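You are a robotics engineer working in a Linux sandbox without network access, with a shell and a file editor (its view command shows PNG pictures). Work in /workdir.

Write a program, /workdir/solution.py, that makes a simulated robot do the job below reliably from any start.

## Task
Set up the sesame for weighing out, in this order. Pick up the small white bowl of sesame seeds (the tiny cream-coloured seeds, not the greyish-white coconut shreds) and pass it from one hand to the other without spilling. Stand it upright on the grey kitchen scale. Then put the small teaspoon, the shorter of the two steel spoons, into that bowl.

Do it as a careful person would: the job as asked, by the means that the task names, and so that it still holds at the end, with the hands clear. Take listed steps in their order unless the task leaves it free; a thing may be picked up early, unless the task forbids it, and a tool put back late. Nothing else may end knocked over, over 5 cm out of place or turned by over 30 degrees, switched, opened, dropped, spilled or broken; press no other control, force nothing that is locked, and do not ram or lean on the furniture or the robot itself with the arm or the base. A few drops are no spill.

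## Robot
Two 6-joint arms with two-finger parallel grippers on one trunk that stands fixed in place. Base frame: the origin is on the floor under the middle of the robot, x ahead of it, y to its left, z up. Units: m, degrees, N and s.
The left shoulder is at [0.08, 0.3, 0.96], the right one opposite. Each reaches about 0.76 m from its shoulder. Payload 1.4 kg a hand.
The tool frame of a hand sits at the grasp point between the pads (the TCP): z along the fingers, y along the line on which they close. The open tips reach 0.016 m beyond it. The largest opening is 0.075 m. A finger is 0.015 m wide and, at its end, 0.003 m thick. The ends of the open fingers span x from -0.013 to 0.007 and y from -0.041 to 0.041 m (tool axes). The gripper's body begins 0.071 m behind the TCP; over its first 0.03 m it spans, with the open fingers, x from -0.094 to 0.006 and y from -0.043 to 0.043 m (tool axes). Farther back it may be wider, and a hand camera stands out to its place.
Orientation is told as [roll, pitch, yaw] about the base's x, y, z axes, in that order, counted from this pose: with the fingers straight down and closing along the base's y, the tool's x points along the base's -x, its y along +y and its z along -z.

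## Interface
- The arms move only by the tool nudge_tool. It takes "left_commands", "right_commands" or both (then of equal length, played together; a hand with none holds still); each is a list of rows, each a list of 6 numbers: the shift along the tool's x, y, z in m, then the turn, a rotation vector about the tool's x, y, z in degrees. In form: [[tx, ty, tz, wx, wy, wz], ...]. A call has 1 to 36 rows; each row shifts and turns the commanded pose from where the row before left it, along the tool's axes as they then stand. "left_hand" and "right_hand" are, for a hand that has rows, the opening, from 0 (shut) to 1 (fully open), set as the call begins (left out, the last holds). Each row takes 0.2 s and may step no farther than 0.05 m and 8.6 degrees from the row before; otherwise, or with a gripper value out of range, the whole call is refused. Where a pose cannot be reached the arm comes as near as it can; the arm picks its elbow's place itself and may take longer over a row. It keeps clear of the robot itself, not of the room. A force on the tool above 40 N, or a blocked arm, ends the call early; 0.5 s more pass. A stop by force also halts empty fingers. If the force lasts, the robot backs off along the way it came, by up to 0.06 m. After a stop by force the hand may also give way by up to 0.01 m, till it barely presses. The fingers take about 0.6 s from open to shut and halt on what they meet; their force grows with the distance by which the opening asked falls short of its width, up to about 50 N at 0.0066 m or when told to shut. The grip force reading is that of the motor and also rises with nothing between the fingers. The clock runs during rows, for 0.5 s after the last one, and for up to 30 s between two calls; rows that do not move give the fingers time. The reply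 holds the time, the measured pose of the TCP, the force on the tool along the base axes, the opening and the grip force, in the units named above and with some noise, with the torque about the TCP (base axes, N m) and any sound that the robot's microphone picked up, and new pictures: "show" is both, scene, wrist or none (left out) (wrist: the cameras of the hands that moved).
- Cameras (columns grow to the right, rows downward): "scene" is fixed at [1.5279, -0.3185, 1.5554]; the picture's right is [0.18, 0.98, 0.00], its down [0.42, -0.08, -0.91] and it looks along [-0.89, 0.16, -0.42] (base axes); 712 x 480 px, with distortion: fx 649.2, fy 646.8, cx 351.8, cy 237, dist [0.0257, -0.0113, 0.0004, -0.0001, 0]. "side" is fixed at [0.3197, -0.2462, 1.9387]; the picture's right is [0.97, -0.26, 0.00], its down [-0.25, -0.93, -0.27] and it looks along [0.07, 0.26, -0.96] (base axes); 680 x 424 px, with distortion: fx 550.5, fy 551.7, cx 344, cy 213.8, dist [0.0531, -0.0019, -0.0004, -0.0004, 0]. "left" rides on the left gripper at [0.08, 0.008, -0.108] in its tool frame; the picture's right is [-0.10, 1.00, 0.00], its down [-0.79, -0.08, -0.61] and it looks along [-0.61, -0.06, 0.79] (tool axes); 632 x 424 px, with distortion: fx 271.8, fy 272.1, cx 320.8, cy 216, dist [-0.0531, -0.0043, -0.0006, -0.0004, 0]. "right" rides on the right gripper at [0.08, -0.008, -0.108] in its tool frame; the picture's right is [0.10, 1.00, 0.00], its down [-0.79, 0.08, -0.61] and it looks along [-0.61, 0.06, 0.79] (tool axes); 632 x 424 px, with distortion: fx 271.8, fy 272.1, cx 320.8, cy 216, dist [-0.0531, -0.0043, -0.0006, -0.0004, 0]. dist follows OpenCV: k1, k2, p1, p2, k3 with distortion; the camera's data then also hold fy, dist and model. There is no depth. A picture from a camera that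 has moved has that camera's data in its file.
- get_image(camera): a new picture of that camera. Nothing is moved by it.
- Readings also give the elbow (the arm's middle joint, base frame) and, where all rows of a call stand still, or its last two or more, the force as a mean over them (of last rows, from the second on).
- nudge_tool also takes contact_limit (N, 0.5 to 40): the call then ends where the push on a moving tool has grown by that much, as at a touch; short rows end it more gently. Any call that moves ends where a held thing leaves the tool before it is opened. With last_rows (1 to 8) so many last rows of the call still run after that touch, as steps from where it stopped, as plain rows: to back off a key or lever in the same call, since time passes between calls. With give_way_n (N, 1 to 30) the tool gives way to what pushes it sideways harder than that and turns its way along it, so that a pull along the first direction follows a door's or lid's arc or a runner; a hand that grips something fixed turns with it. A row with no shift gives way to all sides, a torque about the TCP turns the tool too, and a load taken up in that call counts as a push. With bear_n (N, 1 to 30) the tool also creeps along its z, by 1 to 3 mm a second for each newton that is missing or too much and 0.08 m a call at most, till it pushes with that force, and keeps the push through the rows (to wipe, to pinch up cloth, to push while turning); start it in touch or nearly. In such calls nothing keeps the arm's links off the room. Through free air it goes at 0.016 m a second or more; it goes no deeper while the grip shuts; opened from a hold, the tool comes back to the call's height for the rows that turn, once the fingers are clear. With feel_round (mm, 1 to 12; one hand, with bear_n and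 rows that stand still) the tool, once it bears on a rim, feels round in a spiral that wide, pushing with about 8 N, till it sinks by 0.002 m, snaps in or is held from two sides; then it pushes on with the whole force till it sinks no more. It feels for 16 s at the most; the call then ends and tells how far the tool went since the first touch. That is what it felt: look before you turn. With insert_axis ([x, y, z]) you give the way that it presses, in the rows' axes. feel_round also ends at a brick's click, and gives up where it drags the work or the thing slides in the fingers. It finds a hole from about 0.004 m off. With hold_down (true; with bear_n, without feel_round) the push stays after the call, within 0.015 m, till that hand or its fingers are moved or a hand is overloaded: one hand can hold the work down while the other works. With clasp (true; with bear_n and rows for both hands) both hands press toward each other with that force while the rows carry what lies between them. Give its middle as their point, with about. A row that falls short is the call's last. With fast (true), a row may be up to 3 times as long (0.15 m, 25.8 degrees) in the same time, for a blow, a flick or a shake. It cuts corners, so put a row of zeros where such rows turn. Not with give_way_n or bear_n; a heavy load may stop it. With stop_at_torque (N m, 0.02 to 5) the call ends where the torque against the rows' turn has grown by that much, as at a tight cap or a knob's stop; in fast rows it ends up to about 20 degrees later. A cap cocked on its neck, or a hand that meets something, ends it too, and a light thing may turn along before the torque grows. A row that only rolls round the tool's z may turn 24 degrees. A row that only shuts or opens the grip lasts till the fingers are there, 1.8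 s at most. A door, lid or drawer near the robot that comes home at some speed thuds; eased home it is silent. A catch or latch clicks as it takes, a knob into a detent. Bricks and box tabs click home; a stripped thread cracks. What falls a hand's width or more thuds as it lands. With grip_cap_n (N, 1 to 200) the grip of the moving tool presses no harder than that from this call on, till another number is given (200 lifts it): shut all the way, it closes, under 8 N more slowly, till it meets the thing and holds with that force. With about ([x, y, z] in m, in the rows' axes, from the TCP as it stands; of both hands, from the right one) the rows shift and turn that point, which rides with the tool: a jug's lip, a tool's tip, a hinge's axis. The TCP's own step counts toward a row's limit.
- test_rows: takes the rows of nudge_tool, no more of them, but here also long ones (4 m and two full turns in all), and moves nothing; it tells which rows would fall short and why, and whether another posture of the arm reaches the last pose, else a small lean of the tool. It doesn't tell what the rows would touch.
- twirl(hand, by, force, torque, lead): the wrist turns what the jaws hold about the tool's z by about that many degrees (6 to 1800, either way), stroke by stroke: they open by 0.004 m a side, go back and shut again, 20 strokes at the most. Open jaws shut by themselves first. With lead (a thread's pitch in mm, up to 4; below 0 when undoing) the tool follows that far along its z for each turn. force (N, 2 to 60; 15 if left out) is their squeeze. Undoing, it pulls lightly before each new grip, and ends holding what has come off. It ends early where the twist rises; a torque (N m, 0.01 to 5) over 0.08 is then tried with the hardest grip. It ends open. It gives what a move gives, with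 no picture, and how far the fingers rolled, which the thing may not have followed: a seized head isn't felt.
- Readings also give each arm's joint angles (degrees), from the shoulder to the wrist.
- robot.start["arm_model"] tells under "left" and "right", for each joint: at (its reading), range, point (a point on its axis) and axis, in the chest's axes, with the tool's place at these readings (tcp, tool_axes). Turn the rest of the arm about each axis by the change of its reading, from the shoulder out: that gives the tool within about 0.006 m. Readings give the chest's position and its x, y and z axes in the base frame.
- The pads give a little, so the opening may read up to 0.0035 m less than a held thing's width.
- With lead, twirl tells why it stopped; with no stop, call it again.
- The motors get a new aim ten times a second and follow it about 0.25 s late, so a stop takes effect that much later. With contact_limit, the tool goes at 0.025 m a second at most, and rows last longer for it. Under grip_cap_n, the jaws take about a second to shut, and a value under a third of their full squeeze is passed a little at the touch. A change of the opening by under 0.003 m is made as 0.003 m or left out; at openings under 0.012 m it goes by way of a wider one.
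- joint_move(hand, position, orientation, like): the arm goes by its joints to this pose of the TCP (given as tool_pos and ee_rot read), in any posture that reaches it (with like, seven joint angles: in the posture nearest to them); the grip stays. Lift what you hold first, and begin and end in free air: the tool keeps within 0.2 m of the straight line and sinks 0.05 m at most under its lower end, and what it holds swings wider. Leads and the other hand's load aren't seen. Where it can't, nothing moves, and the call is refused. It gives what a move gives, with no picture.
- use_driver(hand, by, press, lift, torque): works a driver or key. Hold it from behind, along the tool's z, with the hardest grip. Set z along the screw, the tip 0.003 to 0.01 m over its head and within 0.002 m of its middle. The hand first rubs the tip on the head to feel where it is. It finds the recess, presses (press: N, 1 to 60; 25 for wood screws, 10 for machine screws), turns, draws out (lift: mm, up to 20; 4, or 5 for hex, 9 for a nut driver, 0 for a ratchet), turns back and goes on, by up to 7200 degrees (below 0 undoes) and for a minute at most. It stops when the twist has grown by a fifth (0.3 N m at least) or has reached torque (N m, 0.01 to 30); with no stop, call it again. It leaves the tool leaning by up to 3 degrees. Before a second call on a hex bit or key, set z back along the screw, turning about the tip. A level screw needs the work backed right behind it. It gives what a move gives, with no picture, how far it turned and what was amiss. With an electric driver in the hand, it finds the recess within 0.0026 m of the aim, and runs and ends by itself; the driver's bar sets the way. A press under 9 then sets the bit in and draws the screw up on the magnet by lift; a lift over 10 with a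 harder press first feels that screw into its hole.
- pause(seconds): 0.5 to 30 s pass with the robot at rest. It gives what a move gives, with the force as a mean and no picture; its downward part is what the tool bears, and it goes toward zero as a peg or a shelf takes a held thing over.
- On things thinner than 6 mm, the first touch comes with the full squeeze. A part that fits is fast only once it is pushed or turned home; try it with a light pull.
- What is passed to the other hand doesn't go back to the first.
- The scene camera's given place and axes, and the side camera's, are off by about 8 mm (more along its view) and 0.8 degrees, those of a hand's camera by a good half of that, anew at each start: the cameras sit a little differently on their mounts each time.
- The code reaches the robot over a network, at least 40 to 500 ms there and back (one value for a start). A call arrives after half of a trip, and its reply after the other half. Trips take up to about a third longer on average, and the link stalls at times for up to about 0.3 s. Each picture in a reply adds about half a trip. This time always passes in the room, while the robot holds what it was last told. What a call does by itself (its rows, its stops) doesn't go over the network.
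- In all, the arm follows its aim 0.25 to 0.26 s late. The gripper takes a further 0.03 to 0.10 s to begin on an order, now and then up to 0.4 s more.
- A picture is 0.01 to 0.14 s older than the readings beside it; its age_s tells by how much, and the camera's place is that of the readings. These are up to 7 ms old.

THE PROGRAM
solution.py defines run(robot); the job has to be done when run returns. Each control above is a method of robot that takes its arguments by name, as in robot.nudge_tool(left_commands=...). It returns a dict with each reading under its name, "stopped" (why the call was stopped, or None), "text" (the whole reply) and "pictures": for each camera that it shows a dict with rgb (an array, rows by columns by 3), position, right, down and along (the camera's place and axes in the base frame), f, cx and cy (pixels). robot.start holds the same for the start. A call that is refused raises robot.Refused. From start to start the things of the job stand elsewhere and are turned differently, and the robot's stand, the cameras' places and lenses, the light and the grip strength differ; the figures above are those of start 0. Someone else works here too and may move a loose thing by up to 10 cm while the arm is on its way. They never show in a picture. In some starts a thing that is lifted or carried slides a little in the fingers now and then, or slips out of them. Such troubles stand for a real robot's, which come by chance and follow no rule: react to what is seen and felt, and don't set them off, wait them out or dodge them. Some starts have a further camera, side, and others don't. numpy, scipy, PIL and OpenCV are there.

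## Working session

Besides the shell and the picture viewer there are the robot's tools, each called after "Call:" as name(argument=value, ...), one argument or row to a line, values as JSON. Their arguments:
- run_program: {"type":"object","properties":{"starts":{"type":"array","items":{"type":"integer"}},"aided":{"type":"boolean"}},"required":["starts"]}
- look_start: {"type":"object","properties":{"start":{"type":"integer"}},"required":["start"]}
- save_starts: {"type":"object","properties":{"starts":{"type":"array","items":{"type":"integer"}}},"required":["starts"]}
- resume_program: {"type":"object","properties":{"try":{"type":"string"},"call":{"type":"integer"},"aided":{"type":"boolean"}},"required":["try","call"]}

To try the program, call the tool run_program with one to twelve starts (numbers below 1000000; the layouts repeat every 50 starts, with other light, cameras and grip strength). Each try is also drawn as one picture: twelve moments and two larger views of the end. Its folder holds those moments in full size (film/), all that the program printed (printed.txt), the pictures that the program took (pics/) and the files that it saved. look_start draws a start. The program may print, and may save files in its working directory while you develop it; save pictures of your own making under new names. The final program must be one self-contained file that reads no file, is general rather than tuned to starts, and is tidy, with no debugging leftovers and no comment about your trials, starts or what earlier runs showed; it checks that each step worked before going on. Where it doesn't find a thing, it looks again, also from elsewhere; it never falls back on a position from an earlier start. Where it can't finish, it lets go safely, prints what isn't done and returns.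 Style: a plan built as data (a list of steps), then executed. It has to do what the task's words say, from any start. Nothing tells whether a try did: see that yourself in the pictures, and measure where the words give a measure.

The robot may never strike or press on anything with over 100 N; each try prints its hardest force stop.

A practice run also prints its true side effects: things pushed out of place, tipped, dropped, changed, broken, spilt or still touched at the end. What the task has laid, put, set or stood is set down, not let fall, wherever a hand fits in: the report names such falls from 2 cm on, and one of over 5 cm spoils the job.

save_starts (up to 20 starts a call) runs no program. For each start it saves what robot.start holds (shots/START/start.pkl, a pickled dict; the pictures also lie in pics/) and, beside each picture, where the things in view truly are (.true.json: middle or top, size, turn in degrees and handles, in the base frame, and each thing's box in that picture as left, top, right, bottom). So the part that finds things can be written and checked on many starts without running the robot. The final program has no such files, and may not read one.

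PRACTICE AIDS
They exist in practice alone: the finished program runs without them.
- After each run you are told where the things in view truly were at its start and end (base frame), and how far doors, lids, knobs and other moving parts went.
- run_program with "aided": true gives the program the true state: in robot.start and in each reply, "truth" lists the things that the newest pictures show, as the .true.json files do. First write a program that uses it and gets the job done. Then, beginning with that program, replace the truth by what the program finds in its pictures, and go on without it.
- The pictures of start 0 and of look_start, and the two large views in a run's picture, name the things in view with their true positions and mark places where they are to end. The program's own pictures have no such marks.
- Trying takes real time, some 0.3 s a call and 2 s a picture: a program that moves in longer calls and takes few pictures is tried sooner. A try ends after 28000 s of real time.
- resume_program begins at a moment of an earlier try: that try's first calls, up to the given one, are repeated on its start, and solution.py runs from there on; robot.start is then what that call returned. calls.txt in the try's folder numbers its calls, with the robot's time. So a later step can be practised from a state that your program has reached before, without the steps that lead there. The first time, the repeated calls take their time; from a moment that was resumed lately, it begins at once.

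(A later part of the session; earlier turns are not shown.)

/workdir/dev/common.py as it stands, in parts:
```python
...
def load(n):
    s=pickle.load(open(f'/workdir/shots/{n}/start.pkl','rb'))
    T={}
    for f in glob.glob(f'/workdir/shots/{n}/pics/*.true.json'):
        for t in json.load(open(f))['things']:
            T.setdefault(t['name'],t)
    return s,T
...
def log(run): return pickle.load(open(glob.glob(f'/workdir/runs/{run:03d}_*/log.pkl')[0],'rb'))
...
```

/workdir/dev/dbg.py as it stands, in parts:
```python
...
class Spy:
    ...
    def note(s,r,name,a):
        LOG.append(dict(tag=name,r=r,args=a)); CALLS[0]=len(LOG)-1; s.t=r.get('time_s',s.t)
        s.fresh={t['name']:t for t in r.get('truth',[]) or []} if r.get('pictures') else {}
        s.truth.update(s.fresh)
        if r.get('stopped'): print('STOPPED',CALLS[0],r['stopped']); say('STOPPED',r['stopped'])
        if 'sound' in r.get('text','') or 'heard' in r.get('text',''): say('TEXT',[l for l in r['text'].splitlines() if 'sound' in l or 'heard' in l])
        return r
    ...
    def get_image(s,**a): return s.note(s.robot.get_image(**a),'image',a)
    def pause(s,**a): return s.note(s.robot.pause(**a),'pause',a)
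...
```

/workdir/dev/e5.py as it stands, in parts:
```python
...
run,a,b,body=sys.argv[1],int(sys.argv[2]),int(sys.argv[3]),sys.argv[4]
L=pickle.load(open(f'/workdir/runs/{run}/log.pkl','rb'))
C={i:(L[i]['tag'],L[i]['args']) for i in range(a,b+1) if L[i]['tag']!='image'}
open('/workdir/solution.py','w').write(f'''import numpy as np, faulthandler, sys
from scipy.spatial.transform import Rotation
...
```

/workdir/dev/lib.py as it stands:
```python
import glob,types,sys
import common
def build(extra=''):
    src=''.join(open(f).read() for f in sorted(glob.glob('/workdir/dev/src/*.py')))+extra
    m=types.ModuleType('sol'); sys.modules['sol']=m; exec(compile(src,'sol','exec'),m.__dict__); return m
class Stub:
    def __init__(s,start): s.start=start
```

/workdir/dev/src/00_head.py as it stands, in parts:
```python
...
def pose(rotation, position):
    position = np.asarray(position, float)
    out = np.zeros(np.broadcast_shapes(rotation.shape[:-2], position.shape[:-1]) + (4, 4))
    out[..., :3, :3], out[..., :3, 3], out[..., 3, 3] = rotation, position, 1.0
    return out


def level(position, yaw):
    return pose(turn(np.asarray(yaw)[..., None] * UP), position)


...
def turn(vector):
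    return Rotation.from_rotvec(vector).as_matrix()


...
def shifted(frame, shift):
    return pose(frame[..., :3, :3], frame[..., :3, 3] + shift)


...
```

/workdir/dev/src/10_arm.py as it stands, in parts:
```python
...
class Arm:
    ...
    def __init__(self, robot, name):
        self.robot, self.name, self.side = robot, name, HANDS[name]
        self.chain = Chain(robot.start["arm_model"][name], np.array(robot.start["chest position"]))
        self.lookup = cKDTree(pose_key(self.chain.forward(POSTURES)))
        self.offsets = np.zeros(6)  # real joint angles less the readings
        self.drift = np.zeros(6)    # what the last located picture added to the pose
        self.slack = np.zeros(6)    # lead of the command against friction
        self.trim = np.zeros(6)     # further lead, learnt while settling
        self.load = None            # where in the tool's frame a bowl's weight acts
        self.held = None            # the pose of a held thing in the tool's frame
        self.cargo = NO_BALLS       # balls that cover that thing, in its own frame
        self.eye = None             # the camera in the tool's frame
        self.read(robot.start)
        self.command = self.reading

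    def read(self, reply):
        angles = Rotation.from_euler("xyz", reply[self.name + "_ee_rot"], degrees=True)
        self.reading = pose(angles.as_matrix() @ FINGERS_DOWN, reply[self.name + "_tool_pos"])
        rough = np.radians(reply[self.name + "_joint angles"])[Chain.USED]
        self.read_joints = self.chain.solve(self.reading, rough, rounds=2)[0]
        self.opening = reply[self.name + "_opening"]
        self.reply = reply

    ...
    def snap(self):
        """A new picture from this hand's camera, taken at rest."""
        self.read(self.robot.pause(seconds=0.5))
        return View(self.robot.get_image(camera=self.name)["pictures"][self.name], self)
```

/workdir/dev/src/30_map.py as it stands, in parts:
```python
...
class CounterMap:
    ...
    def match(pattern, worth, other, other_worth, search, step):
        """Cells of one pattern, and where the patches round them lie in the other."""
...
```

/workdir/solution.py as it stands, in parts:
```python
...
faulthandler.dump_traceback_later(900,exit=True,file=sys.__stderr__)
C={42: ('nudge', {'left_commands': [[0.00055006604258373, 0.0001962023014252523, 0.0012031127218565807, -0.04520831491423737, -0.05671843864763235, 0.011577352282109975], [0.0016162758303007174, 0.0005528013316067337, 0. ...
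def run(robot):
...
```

```bash
cd /workdir/dev; cat > bench.py <<'EOF'
"""bench.py run call 'patches' 'body' : real code, with the job's state restored at a logged call (after the survey)"""
import pickle,sys,glob,base64,zlib,re,numpy as np
from scipy.spatial.transform import Rotation
import lib
run,call,patch,body=sys.argv[1],int(sys.argv[2]),sys.argv[3],sys.argv[4]
S=lib.build(); L=pickle.load(open(f'/workdir/runs/{run}/log.pkl','rb')); cal=pickle.load(open(f'/workdir/runs/{run}/cal.pkl','rb'))
arms={h:S.Arm(lib.Stub(L[0]['r']),h) for h in S.HANDS}; cmd={h:a.reading for h,a in arms.items()}
for e in L[1:call+1]:
    for h in cmd:
        for x in e['args'].get(h+'_commands',[]): cmd[h]=cmd[h]@S.pose(S.turn(np.radians(x[3:])),x[:3])
pl={}
for n in open(f'/workdir/runs/{run}/notes.txt'):
    m=re.match(r'\[(\d+)\] note (\w+) \(array\(\[(.*)\]\), (-?\d+)\)',n)
    if m and int(m[1])<=call: pl[m[2]]=S.level([float(x) for x in m[3].split(',')],np.radians(int(m[4])))
st=dict(cal={h:cal[h] for h in cmd},map=(cal['map'][0].astype('f2'),cal['map'][1]>0),cmd=cmd,pl=pl,start={k:L[0]['r'][k] for k in('arm_model','chest position')})
src=''.join(open(f).read() for f in sorted(glob.glob('src/*.py')))
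for p in filter(None,patch.split(';;')):
    a,b=p.split('=>'); assert src.count(a)==1,a; src=src.replace(a,b)
open('/workdir/solution.py','w').write(src+f'''
import pickle,base64,zlib,faulthandler,sys
faulthandler.dump_traceback_later(900,exit=True,file=sys.__stderr__)
ST=pickle.loads(zlib.decompress(base64.b64decode({base64.b64encode(zlib.compress(pickle.dumps(st)))!r})))
class Rb:
    def __init__(s,r): s.r=r; s.start={{**r.pause(seconds=0.5),**ST['start']}}
    def __getattr__(s,n): return getattr(s.r,n)
def run(robot):
    job=Job(Rb(robot)); job.map.pattern,job.map.known=[x.astype('f4') for x in ST['map']]; job.mapped=True
    for a in job.arms: a.offsets,a.eye=ST['cal'][a.name]; a.command=ST['cmd'][a.name]; job.lenses[a]=a.snap()
    for k,f in ST['pl'].items(): job.note(k,f)
    job.other_bowls=[shifted(job.places['bowl'],d) for d in([.007,.115,0],[.057,-.101,0])]
    def show(tag):
        r=robot.get_image(camera='scene'); print(tag,[a.opening for a in job.arms],[(x['centre'],x.get('tilt')) for x in r.get('truth',[]) if x['name']=='sesame bowl'])
'''+''.join('    '+l+'\n' for l in body.split('\n')))
EOF
python - <<'EOF'
import numpy as np
# middle of the pad's chord along the rim, by depth and lean
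edge=np.array([[11,-8.6],[7,-12],[3,-15.4],[-1,-18.3],[-6,-21],[-11,-26],[-17,-30],[-23,-33.1],[-40,-42]])
z,x=np.meshgrid(np.arange(-60,16,.1),np.arange(-50,8,.1))
pad=x>np.interp(z,edge[::-1,0],edge[::-1,1],right=-8.6)+np.maximum(z-11,0)*3
for d in(13,17,20):
    out=[]
    for b in np.radians([0,15,30,45,60]):
        for s in(1,):
            down=z*np.cos(b)+s*x*np.sin(b); al=-z*np.sin(b)*s+x*np.cos(b)
            m=pad&(abs(down+d)<.1); 
            down2=z*np.cos(b)-x*np.sin(b); al2=z*np.sin(b)+x*np.cos(b); m2=pad&(abs(down2+d)<.1)
            out.append(f'{np.degrees(b):.0f}: A[{al[m].min():.0f},{al[m].max():.0f}] tip{down[pad].max()+d:.0f} B[{al2[m2].min():.0f},{al2[m2].max():.0f}]')
    print(d,' | '.join(out))
print([round(13.4-20*b,1) for b in np.radians([0,15,30,45,60])])
EOF
python bench.py 019_start75 38 'PINCH_DEPTH = 0.013=>PINCH_DEPTH = 0.020;;WALL_LEAN = 25.0=>WALL_LEAN = 27.0;;0.0134 - 0.02 * lean=>0.0155 - 0.024 * lean' "job.pick_bowl(); show('lifted')
spot,yaw,grasp,above=job.plan_passing(); job.carry(job.bowl_hand,spot,yaw); show('carried')"; grep -c . ../solution.py
```

```text
13 0: A[-27,8] tip29 B[-27,8] | 15: A[-20,12] tip30 B[-37,5] | 30: A[-15,17] tip31 B[-55,2] | 45: A[-12,24] tip30 B[-72,-2] | 60: A[-10,38] tip28 B[-62,-7]
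17 0: A[-30,8] tip33 B[-30,8] | 15: A[-22,13] tip34 B[-41,4] | 30: A[-15,19] tip35 B[-58,-1] | 45: A[-11,28] tip34 B[-68,-6] | 60: A[-8,45] tip32 B[-60,-14]
20 0: A[-32,8] tip36 B[-32,8] | 15: A[-23,14] tip37 B[-44,3] | 30: A[-16,21] tip38 B[-60,-2] | 45: A[-11,31] tip37 B[-65,-9] | 60: A[-6,51] tip35 B[-58,-19]
[np.float64(13.4), np.float64(8.2), np.float64(2.9), np.float64(-2.3), np.float64(-7.5)]
1353
```

```bash
cd /workdir/dev; python bench.py 019_start75 38 'PINCH_DEPTH = 0.013=>PINCH_DEPTH = 0.020;;WALL_LEAN = 25.0=>WALL_LEAN = 27.0;;0.0134 - 0.02 * lean=>0.0158 - 0.027 * lean' "job.pick_bowl(); show('lifted')
spot,yaw,grasp,above=job.plan_passing(); job.carry(job.bowl_hand,spot,yaw); show('carried')"
```

```text
(no output)
```

Call:
resume_program(
  try="019_start75",
  call=38,
  aided=true,
)

```text
start 75: the program ran to its end; ended at 134 s after 22 calls; force stops 0; side effects: sesame bowl is still touched; picture: runs/024_start75/film.png
truly, at the start (base frame, m): sesame bowl middle [0.687, 0.064, 0.925], turned -90.0 degrees; kitchen scale middle [0.43, -0.143, 0.909], turned 89.0 degrees; teaspoon middle [0.458, 0.018, 0.907], turned 156.0 degrees; kitchen scale tare button middle [0.517, -0.089, 0.919], slid to -0.0 (shut 0.0, open 0.002); walnut piece middle [0.654, 0.186, 0.93], turned -79.0 degrees; right island unit drawer middle [0.602, -0.5, 0.779], slid to 0.0 (shut 0.0, open 0.475); walnut piece middle [0.674, 0.204, 0.929], turned -87.0 degrees; walnut half middle [0.664, 0.169, 0.93], turned -99.0 degrees; walnut piece middle [0.682, 0.219, 0.932], turned -64.0 degrees; walnut half middle [0.677, 0.183, 0.933], turned -91.0 degrees; walnut piece middle [0.672, 0.149, 0.927], turned -66.0 degrees; walnut piece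 middle [0.692, 0.216, 0.925], turned -88.0 degrees; walnut piece middle [0.693, 0.206, 0.927], turned -65.0 degrees; hob minus key middle [0.684, -0.45, 0.906], slid to -0.0 (shut 0.0, open 0.002); walnut bowl middle [0.694, 0.179, 0.925], turned -90.0 degrees; walnut half middle [0.687, 0.16, 0.932], turned -99.0 degrees
truly, at the end (base frame, m): sesame bowl middle [0.495, 0.113, 0.957], turned -117.0 degrees; kitchen scale middle [0.43, -0.143, 0.909], turned 89.0 degrees; teaspoon middle [0.458, 0.018, 0.907], turned 156.0 degrees; walnut piece middle [0.654, 0.186, 0.93], turned -79.0 degrees; walnut half middle [0.664, 0.169, 0.93], turned -99.0 degrees; walnut piece middle [0.672, 0.149, 0.927], turned -66.0 degrees; kitchen scale tare button middle [0.517, -0.089, 0.919], slid to -0.0 (shut 0.0, open 0.002); walnut half middle [0.677, 0.183, 0.933], turned -91.0 degrees; walnut piece middle [0.682, 0.144, 0.926], turned -89.0 degrees; walnut piece middle [0.674, 0.204, 0.929], turned -87.0 degrees; walnut half middle [0.687, 0.16, 0.932], turned -99.0 degrees; walnut piece middle [0.692, 0.144, 0.929], turned -79.0 degrees; walnut piece middle [0.682, 0.219, 0.932], turned -64.0 degrees; walnut bowl middle [0.694, 0.179, 0.925], turned -90.0 degrees; walnut piece middle [0.705, 0.14, 0.935], turned -109.0 degrees; walnut piece middle [0.693, 0.206, 0.927], turned -65.0 degrees
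truly, parts that move: kitchen scale tare button slides from 0 (shut) to 2 (open) mm: -0 at the start, -0 to -0 on the way, -0 at the end; right island unit drawer slides from 0 (shut) to 475 (open) mm: 0 at the start, 0 to 0 on the way, 0 at the end; hob minus key slides from 0 (shut) to 2 (open) mm: -0 at the start, -0 to -0 on the way, -0 at the end; hob plus key slides from 0 (shut) to 2 (open) mm: -0 at the start, -0 to -0 on the way, -0 at the end; hob one zone key slides from 0 (shut) to 2 (open) mm: -0 at the start, -0 to -0 on the way, -0 at the end; hob power key slides from 0 (shut) to 2 (open) mm: -0 at the start, -0 to -0 on the way, -0 at the end
lifted [0.0048, 0.0752] [([0.668, 0.062, 0.959], 3)]
carried [0.0036, 0.0752] [([0.495, 0.113, 0.957], 5)]
```

```bash
cd /workdir && wc -l dev/src/*.py && cat dev/mk2.sh && cat dev/src/00_head.py dev/src/10_arm.py
```

```text
  136 dev/src/00_head.py
  224 dev/src/10_arm.py
  115 dev/src/20_view.py
  139 dev/src/30_map.py
  124 dev/src/40_find.py
  114 dev/src/45_find2.py
  124 dev/src/50_plan.py
  613 dev/src/60_job.py
 1589 total
#!/bin/bash
cd /workdir/dev; cat src/*.py "$@" > ../solution.py; if grep -nE '^\s*while ' ../solution.py; then echo "WHILE LOOP!"; fi
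"""Set up the sesame for weighing: hand the bowl over, stand it on the scale, add the teaspoon.

The arms' own readings are some degrees off, so the hand cameras first map the stone pattern of
the counter. Matching later pictures to that map tells where a hand really is. All lengths are in
metres and all poses are 4 x 4 matrices in the base frame unless stated otherwise.
"""
from contextlib import suppress
from dataclasses import dataclass
from itertools import combinations

import cv2
import numpy as np
from scipy.ndimage import map_coordinates
from scipy.optimize import least_squares
from scipy.spatial import cKDTree
from scipy.spatial.transform import Rotation

COUNTER = 0.900          # height of the worktop
BOWL_RADIUS = 0.058
BOWL_HEIGHT = 0.0485
BOWL_WALL = 0.002        # the least that the fingers read with the wall between them
BOWL_WEIGHT = 2.1        # N, with its filling
RIM_LEAN = 16.0          # degrees by which the bowl's wall leans out at the rim
WALL_CURVE = 0.1         # radius of the arc in which it runs down from there
WALL_LEAN = 25.0         # its lean where the fingers pinch it
SCALE_SIZE = (0.17, 0.22)
SCALE_HEIGHT = 0.018
SCALE_CORNER = 0.015
# Along the teaspoon from its handle to its head: place, half width and height of its top.
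SPOON_SHAPE = np.array([[-65, 4.5, 2], [-56, 4.8, 2], [-46, 4.8, 2.5], [-36, 4.4, 4], [-26, 4, 6], [-16, 3.4, 8],
                        [-6, 2.8, 10], [4, 2.3, 11.5], [14, 2.2, 13], [34, 11, 9], [47, 14.5, 9], [60, 11, 9]]) / 1000
MAX_OPENING = 0.075
HANDS = {"left": 1, "right": -1}
UP = np.array([0.0, 0.0, 1.0])
FINGERS_DOWN = np.diag([-1.0, 1.0, -1.0])


class Trouble(Exception):
    """A step did not work out."""


# ---------------------------------------------------------------- geometry

def pose(rotation, position):
    position = np.asarray(position, float)
    out = np.zeros(np.broadcast_shapes(rotation.shape[:-2], position.shape[:-1]) + (4, 4))
    out[..., :3, :3], out[..., :3, 3], out[..., 3, 3] = rotation, position, 1.0
    return out


def level(position, yaw):
    return pose(turn(np.asarray(yaw)[..., None] * UP), position)


def yaw_of(frame):
    return np.arctan2(frame[1, 0], frame[0, 0])


def tilt_of(frame):
    return np.degrees(np.arccos(min(frame[2, 2], 1.0)))


def inverse(frame):
    return np.linalg.inv(frame)


def turn(vector):
    return Rotation.from_rotvec(vector).as_matrix()


def turn_vector(rotation):
    return Rotation.from_matrix(rotation).as_rotvec()


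def unit(vector):
    return vector / np.linalg.norm(vector, axis=-1, keepdims=True)


def length(vector):
    return np.linalg.norm(vector, axis=-1)


def heading(angle):
    """Level unit vectors at these angles (radians) from the base's x."""
    return np.stack([np.cos(angle), np.sin(angle), 0.0 * angle], axis=-1)


def placed(frame, points):
    """Points of a frame, or of many frames, in the frame's parent."""
    return points @ np.swapaxes(frame[..., :3, :3], -1, -2) + frame[..., None, :3, 3]


def shifted(frame, shift):
    return pose(frame[..., :3, :3], frame[..., :3, 3] + shift)


def nudged(frame, change):
    """The frame shifted by change[:3] and turned about its origin by change[3:]."""
    return pose(turn(change[3:]) @ frame[..., :3, :3], frame[..., :3, 3] + change[:3])


def difference(goal, frame):
    """The change that takes frame to goal (see nudged)."""
    spin = turn_vector(goal[..., :3, :3] @ np.swapaxes(frame[..., :3, :3], -1, -2))
    return np.concatenate([goal[..., :3, 3] - frame[..., :3, 3], spin], axis=-1)


def from_axes(axes, position):
    left, _, right = np.linalg.svd(np.array(axes, float).T)
    return pose(left @ right, position)


def combos(*values):
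    """All combinations of the given values, one flat array for each."""
    return [grid.ravel() for grid in np.meshgrid(*values, indexing="ij")]


def resampled(rows, marks, at):
    """The rows, which lie at the marks, interpolated at other places."""
    return np.stack([np.interp(at, marks, column) for column in rows.T], axis=-1)


def best_of(scores, count):
    """Indices of the highest scores, leaving out those of minus infinity."""
    order = np.argsort(-scores)[:count]
    return order[np.isfinite(scores[order])]


def blur(image, sigma):
    return cv2.GaussianBlur(image.astype(np.float32), (0, 0), sigma)


def sample(image, pixels):
    return map_coordinates(image, [pixels[..., 1], pixels[..., 0]], order=1, mode="nearest")


# ---------------------------------------------------------------- arms

PARK = np.radians([-15, 0, 75, 76, 90, 0])
SURVEY = np.radians([[0, 5, 68, 76, 88, 0], [25, 5, 72, 74, 100, 45], [42, 15, 62, 72, 95, 20],
                     [30, 32, 50, 72, 85, -75], [18, 30, 55, 72, 80, 75]])
POSTURES = np.random.default_rng(0).uniform(np.radians([-25, -10, 35, 0, 45, -105]),
                                            np.radians([70, 70, 125, 81, 135, 105]), (30000, 6))
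NO_BALLS = np.zeros((0, 4))


def pose_key(frames):
    return np.concatenate([frames[..., :3, 3], 0.15 * frames[..., :3, 1], 0.15 * frames[..., :3, 2]], axis=-1)


class Chain:
    """Kinematics of one arm; every method takes many postures at once."""
    USED = [0, 1, 3, 4, 5, 6]
    WEIGHT = np.array([1, 1, 1, 0.2, 0.2, 0.2])

    def __init__(self, model, chest):
        self.zero = np.radians(model["at"])[self.USED]
        self.low, self.high = np.radians(model["range"])[self.USED].T
        self.low, self.high = self.low + 0.03, self.high - 0.03
        self.low[2] = np.radians(22.0)  # the elbow never straightens
        self.points = np.array(model["point"])[self.USED] + chest
        self.axes = unit(np.array(model["axis"])[self.USED])
        self.tool = from_axes(model["tool_axes"], np.array(model["tcp"]) + chest)
        self.skews = [np.cross(np.eye(3), axis) for axis in self.axes]

    def links(self, joints):
        """The tool's pose, and a point on each joint's axis and that axis."""
        frame = np.broadcast_to(np.eye(4), joints.shape[:-1] + (4, 4))
        points, axes = [], []
        for index, (point, axis, skew) in enumerate(zip(self.points, self.axes, self.skews)):
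            points.append(frame[..., :3, :3] @ point + frame[..., :3, 3])
            axes.append(frame[..., :3, :3] @ axis)
            angle = (joints[..., index] - self.zero[index])[..., None, None]
            spin = np.eye(3) + np.sin(angle) * skew + (1 - np.cos(angle)) * (skew @ skew)
            frame = frame @ pose(spin, point - spin @ point)
        return frame @ self.tool, np.stack(points, -2), np.stack(axes, -2)

    def forward(self, joints):
        return self.links(joints)[0]

    def solve(self, goals, seed, rounds=30, weight=WEIGHT):
        """Joints for these tool poses, and whether they reach them."""
        joints = np.broadcast_to(seed, goals.shape[:-2] + (6,)).copy()
        for _ in range(rounds):
            tool, points, axes = self.links(joints)
            error = difference(goals, tool) * weight
            moves = np.cross(axes, tool[..., None, :3, 3] - points)
            jacobian = np.concatenate([moves, axes], axis=-1) * weight
            normal = jacobian @ np.swapaxes(jacobian, -1, -2) + 1e-4 * np.eye(6)
            step = np.linalg.solve(normal, jacobian @ error[..., None])[..., 0]
            step *= 0.4 / np.maximum(0.4, np.abs(step).max(axis=-1, keepdims=True))
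            joints = np.clip(joints + step, self.low, self.high)
        return joints, length(difference(goals, self.forward(joints)) * weight) < 5e-4


class Arm:
    """One arm: where it really is, and how to command it there."""
    ROW_SHIFT, ROW_TURN, MAX_ROWS = 0.04, np.radians(7.0), 36
    STIFFNESS = np.array([80.0, 80.0, 80.0, 10.0, 10.0, 10.0])   # N m per radian
    STICKING = np.radians([0.12, 0.5, 0.35, 0.15, 0.3, 0.35])    # lag that friction leaves

    def __init__(self, robot, name):
        self.robot, self.name, self.side = robot, name, HANDS[name]
        self.chain = Chain(robot.start["arm_model"][name], np.array(robot.start["chest position"]))
        self.lookup = cKDTree(pose_key(self.chain.forward(POSTURES)))
        self.offsets = np.zeros(6)  # real joint angles less the readings
        self.drift = np.zeros(6)    # what the last located picture added to the pose
        self.slack = np.zeros(6)    # lead of the command against friction
        self.trim = np.zeros(6)     # further lead, learnt while settling
        self.load = None            # where in the tool's frame a bowl's weight acts
        self.held = None            # the pose of a held thing in the tool's frame
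        self.cargo = NO_BALLS       # balls that cover that thing, in its own frame
        self.eye = None             # the camera in the tool's frame
        self.read(robot.start)
        self.command = self.reading

    def read(self, reply):
        angles = Rotation.from_euler("xyz", reply[self.name + "_ee_rot"], degrees=True)
        self.reading = pose(angles.as_matrix() @ FINGERS_DOWN, reply[self.name + "_tool_pos"])
        rough = np.radians(reply[self.name + "_joint angles"])[Chain.USED]
        self.read_joints = self.chain.solve(self.reading, rough, rounds=2)[0]
        self.opening = reply[self.name + "_opening"]
        self.reply = reply

    @property
    def joints(self):
        return self.read_joints + self.offsets

    @property
    def pose(self):
        return self.forward(self.joints)

    def forward(self, joints):
        return nudged(self.chain.forward(joints), self.drift)

    def solve(self, goals, seed=None):
        """Real joints for these poses, and the room (radians) that they leave to the joints' ends."""
        seed = self.joints if seed is None else seed
        joints, reached = self.chain.solve(nudged(goals, -self.drift), seed)
        return joints, np.where(reached, self.room(joints), -1.0)

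    def reach(self, goals):
        """Like solve, for poses anywhere over the counter."""
        return self.solve(goals, POSTURES[self.lookup.query(pose_key(goals))[1]])

    def raised(self, joints, height):
        """Joints with the tool straight above its place at these; it tilts where it has to."""
        goal = shifted(self.chain.forward(joints), np.multiply.outer(height, UP))
        upright, reached = self.chain.solve(goal, joints)
        tilted = self.chain.solve(goal, joints, weight=np.array([1, 1, 1, 0.03, 0.03, 0.03]))[0]
        return np.where(reached[..., None], upright, tilted)

    def rise(self, height, opening=None):
        self.play(self.raised(self.joints, np.linspace(0, height, 8)), 0.08, opening)

    def room(self, joints):
        rooms = [np.minimum(angles - self.chain.low, self.chain.high - angles)
                 for angles in (joints, joints - self.offsets)]
        return np.minimum(*rooms).min(axis=-1)

    def sag(self, joints):
        """How far the joints give under the load."""
        if self.load is None:
            return 0.0
        tools, points, axes = self.chain.links(joints)
        torques = np.cross(placed(tools, self.load[None]) - points, -BOWL_WEIGHT * UP)
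        return (torques * axes).sum(axis=-1) / self.STIFFNESS

    def commands(self, path):
        """The joint commands under which the soft, sticking joints follow a path."""
        steps = np.diff(np.vstack([self.joints, path]), axis=0)
        leads = []
        for step in steps:
            self.slack = np.clip(self.slack + 1.7 * step, -self.STICKING, self.STICKING)
            self.trim = self.trim * np.exp(-2 * np.abs(step).max())
            leads.append(self.slack + self.trim)
        return np.clip(path - self.offsets - self.sag(path) + leads, self.chain.low, self.chain.high)

    def play(self, path, speed=0.2, opening=None):
        """Follow a path of real joint angles, starting and ending gently."""
        first = self.chain.solve(self.command, self.read_joints, rounds=5)[0]
        path = np.vstack([first, self.commands(np.atleast_2d(path))])
        dense = resampled(path, np.arange(len(path)), np.linspace(0, len(path) - 1, 8 * len(path)))
        tools = self.chain.forward(dense)
        steps = difference(tools[1:], tools[:-1])
        share = min(1.0, 0.2 * speed / self.ROW_SHIFT)
        cost = np.max([length(steps[:, :3]) / self.ROW_SHIFT, length(steps[:, 3:]) / self.ROW_TURN,
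                       np.abs(np.diff(dense, axis=0)).max(axis=1) / 0.2], axis=0) / share
        progress = np.concatenate([[0.0], np.cumsum(cost + 1e-9)])
        count = int(np.ceil(progress[-1] * np.pi / 2)) + 1
        stops = progress[-1] * (1 - np.cos(np.pi * np.minimum(np.arange(1, count + 2) / count, 1))) / 2
        aims = self.chain.forward(resampled(dense, progress, stops))
        for row in range(0, len(aims), self.MAX_ROWS):
            self.send(aims[row:row + self.MAX_ROWS], opening)

    def send(self, aims, opening=None, **options):
        steps = inverse(np.concatenate([self.command[None], aims[:-1]])) @ aims
        rows = np.hstack([steps[:, :3, 3], np.degrees(turn_vector(steps[:, :3, :3]))])
        options[self.name + "_commands"] = rows.tolist()
        if opening is not None:
            options[self.name + "_hand"] = opening / MAX_OPENING
        self.read(self.robot.nudge_tool(**options))
        if self.reply["stopped"] or "out of reach" in self.reply["text"]:
            self.command, self.slack, self.trim = self.reading, np.zeros(6), np.zeros(6)
            raise Trouble(f"the {self.name} arm was stopped: {self.reply['stopped'] or 'out of reach'}")
        self.command = aims[-1]

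    def line(self, *goals, start=None):
        """Joints along straight lines through the goals; None where these are out of reach."""
        path = [self.joints if start is None else start]
        poses, last = [], self.forward(path[0])
        for goal in goals:
            change = difference(goal, last)
            count = 2 + int(length(change[:3]) / 0.01 + length(change[3:]) / 0.05)
            poses += [nudged(last, change * part) for part in np.linspace(0, 1, count)[1:]]
            last = goal
        for goal in nudged(np.array(poses), -self.drift):
            joints, reached = self.chain.solve(goal, path[-1], rounds=6)
            if not reached and length(difference(goal, self.chain.forward(joints)) * Chain.WEIGHT) > 0.004:
                return None
            path.append(joints)
        return np.array(path[1:])

    def glide(self, *goals, speed=0.1, opening=None):
        path = self.line(*goals)
        if path is None:
            raise Trouble(f"the {self.name} arm cannot reach along its way")
        self.play(path, speed, opening)

    def settle(self, goal, within=0.0015):
        """Lead the command on until the joints, which stick, have brought the tool to the goal."""
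        joints = self.solve(goal)[0]
        for _ in range(4):
            error = difference(goal, self.pose)
            if length(error[:3]) < within and length(error[3:]) < 0.015:
                break
            missing = joints - self.joints
            self.trim = np.clip(self.trim + 0.7 * missing * (missing * self.slack > 0), -0.04, 0.04)
            self.play(joints, speed=0.05)

    def grip(self, opening, force=200):
        self.send(np.array([self.command] * 7), opening, grip_cap_n=force)

    @property
    def gripping(self):
        return 0.0005 < self.opening < 0.012

    def still_gripping(self):
        self.read(self.robot.pause(seconds=0.5))
        return self.gripping

    def forget_thing(self):
        self.load, self.held, self.cargo = None, None, NO_BALLS

    def snap(self):
        """A new picture from this hand's camera, taken at rest."""
        self.read(self.robot.pause(seconds=0.5))
        return View(self.robot.get_image(camera=self.name)["pictures"][self.name], self)
```

```bash
cd /workdir && cat dev/src/50_plan.py
```

```text
# ---------------------------------------------------------------- shapes and grasps

RIM_ON_COUNTER = COUNTER + BOWL_HEIGHT
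RIM_ON_SCALE = RIM_ON_COUNTER + SCALE_HEIGHT
RIM_CARRIED = RIM_ON_SCALE + 0.022
PINCH_OPENING = 0.028
PINCH_DEPTH = 0.013
SPOON_OPENING = 0.02
SPOON_SQUEEZE = 10       # N; a hard squeeze on its edges would roll the flat handle over
HOVER = 0.05
BOWL_BALLS = np.array([(0.041 * np.cos(a), 0.041 * np.sin(a), -0.012, 0.017) for a in np.arange(12) * np.pi / 6]
                      + [(0, 0, -0.02, 0.029)])
SPOON_BALLS = np.array([(along, 0, height / 2, half + 0.002) for along, half, height in SPOON_SHAPE[::2]])
FINGER_END = np.array([[8, 0, 11], [6, 0, 15.7], [-8.6, 0, 11], [-12, 0, 7]]) / 1000


@dataclass
class Block:
    """Something on the counter: a rectangle with rounded corners, up to a height."""
    frame: np.ndarray
    half: tuple
    corner: float
    top: float

    def outside(self, points):
        local = np.abs((points - self.frame[:3, 3]) @ self.frame[:3, :2]) - self.half
        return length(np.maximum(local, 0)) + np.minimum(local.max(axis=-1), 0) - self.corner

    def distance(self, points):
        outside, over = self.outside(points), points[..., 2] - self.top
        return np.hypot(np.maximum(outside, 0), np.maximum(over, 0)) + np.minimum(np.maximum(outside, over), 0)


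def bowl_block(rim):
    return Block(rim, (0, 0), BOWL_RADIUS, rim[2, 3] + 0.002)


def scale_block(top):
    return Block(top, tuple(np.array(SCALE_SIZE) / 2), 0.0, top[2, 3] + 0.004)


def spoon_block(spoon):
    return Block(spoon, (0.058, 0), 0.013, spoon[2, 3] + 0.014)


BACK_OF_COUNTER = Block(level([1.25, 0, 0], 0.0), (0.5, 1.5), 0.0, COUNTER + 0.09)


def hand_balls(opening):
    """Balls (x, y, z, radius) in the tool's frame that cover the hand; the first four are the fingers' ends."""
    half = opening / 2
    fingers = [(-0.002, half + 0.001, 0.007, 0.009), (-0.008, half + 0.004, -0.020, 0.016),
               (-0.012, half + 0.008, -0.053, 0.022), (-0.045, half + 0.008, -0.060, 0.020),
               (-0.080, half + 0.008, -0.063, 0.015), (-0.014, 0.026, -0.086, 0.022), (-0.070, 0.026, -0.086, 0.025)]
    body = [(-0.044, 0, -0.11, 0.04), (-0.044, 0, -0.16, 0.042), (-0.044, 0, -0.21, 0.045),
            (0.04, 0, -0.113, 0.014), (0.085, 0, -0.113, 0.022)]
    return np.array([(x, sign * y, z, radius) for x, y, z, radius in fingers for sign in (-1, 1)] + body)


def arm_balls(arm, joints, opening, cargo=True):
    """Middles and radii of balls that cover the hand, the forearm and what the hand holds."""
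    tool, points, _ = arm.chain.links(joints)
    tool, hand = nudged(tool, arm.drift), hand_balls(opening)
    elbow, wrist = points[..., 2:3, :], points[..., 3:4, :]
    forearm = elbow + (wrist - elbow) * np.linspace(0, 1, 5)[:, None]
    middles, radii = [placed(tool, hand[:, :3]), forearm, points[..., 4:5, :]], [hand[:, 3], [0.05] * 6]
    if cargo and arm.held is not None:
        middles.append(placed(tool @ arm.held, arm.cargo[:, :3]))
        radii.append(arm.cargo[:, 3])
    return np.concatenate(middles, axis=-2), np.concatenate(radii)


def ball_gaps(middles, radii, others, other_radii):
    """The gap from each ball to the nearest of the others."""
    return (length(middles[..., :, None, :] - others[..., None, :, :]) - other_radii).min(axis=-1) - radii


def rim_grasps(azimuth, lean, flip):
    """Tool poses, in the frame of the rim, that pinch the wall, the fingers leaning along the rim."""
    out, slope = heading(azimuth), np.radians(WALL_LEAN)
    down = -np.sin(slope) * out - np.cos(slope) * UP
    y = flip[..., None] * (np.cos(slope) * out - np.sin(slope) * UP)
    along, lean = np.cross(y, down), lean[..., None]
    z = np.cos(lean) * down - np.sin(lean) * along
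    centring = 0.0134 - 0.02 * lean  # puts the middle of the pads square on the curved wall
    return pose(np.stack([np.cross(y, z), y, z], axis=-1),
                (BOWL_RADIUS - 0.003) * out + PINCH_DEPTH * down + centring * along)


def off_rim(grasp, distance=HOVER, lean=WALL_LEAN):
    """A rim grasp drawn up and out, along the bowl's wall unless another lean is given."""
    across = grasp[..., :3, 1] * [1, 1, 0]
    out = unit(across * (across * grasp[..., :3, 3]).sum(axis=-1, keepdims=True))
    return shifted(grasp, distance * (np.sin(np.radians(lean)) * out + np.cos(np.radians(lean)) * UP))


def spoon_grasps(pitch, roll, flip, along=-0.022):
    """Tool poses, in the spoon's frame, that pinch its handle with the fingertips just off the counter."""
    z = np.column_stack([np.sin(pitch), 0 * pitch, -np.cos(pitch)])
    y = np.outer(flip, [0, 1, 0])
    rotations = np.stack([np.cross(y, z), y, z], axis=-1)
    x, _, height = np.moveaxis(FINGER_END @ np.swapaxes(rotations, -1, -2), -1, 0)
    lowest = height.min(axis=1)
    bearing = np.maximum(lowest[:, None] + 0.006 - height, 0)
    middle = (x * bearing).sum(axis=1) / bearing.sum(axis=1)
    return rolled(roll) @ pose(rotations, np.column_stack([along - middle, 0 * pitch, 0.0005 - lowest]))


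def rolled(roll):
    """Turns about the line of the spoon's handle."""
    handle = pose(np.eye(3), [0, 0, 0.005])
    return handle @ pose(turn(np.outer(roll, [1, 0, 0])), np.zeros(3)) @ inverse(handle)


def spoon_rests(yaw, roll):
    """Poses of the spoon, in the frame of the rim, with its head down in the bowl and its handle over the rim."""
    return level(np.zeros(3), yaw) @ pose(turn([0, np.radians(29), 0]), [-0.036, 0, 0.001]) @ rolled(roll)


def comfort(room, gap):
    """How good a pose is, by the room of the joints and the gap to things; minus infinity if it won't do."""
    return np.where((room > 0.03) & (gap > 0.003), np.minimum(room, 0.3) + 10 * np.minimum(gap, 0.025), -np.inf)
```

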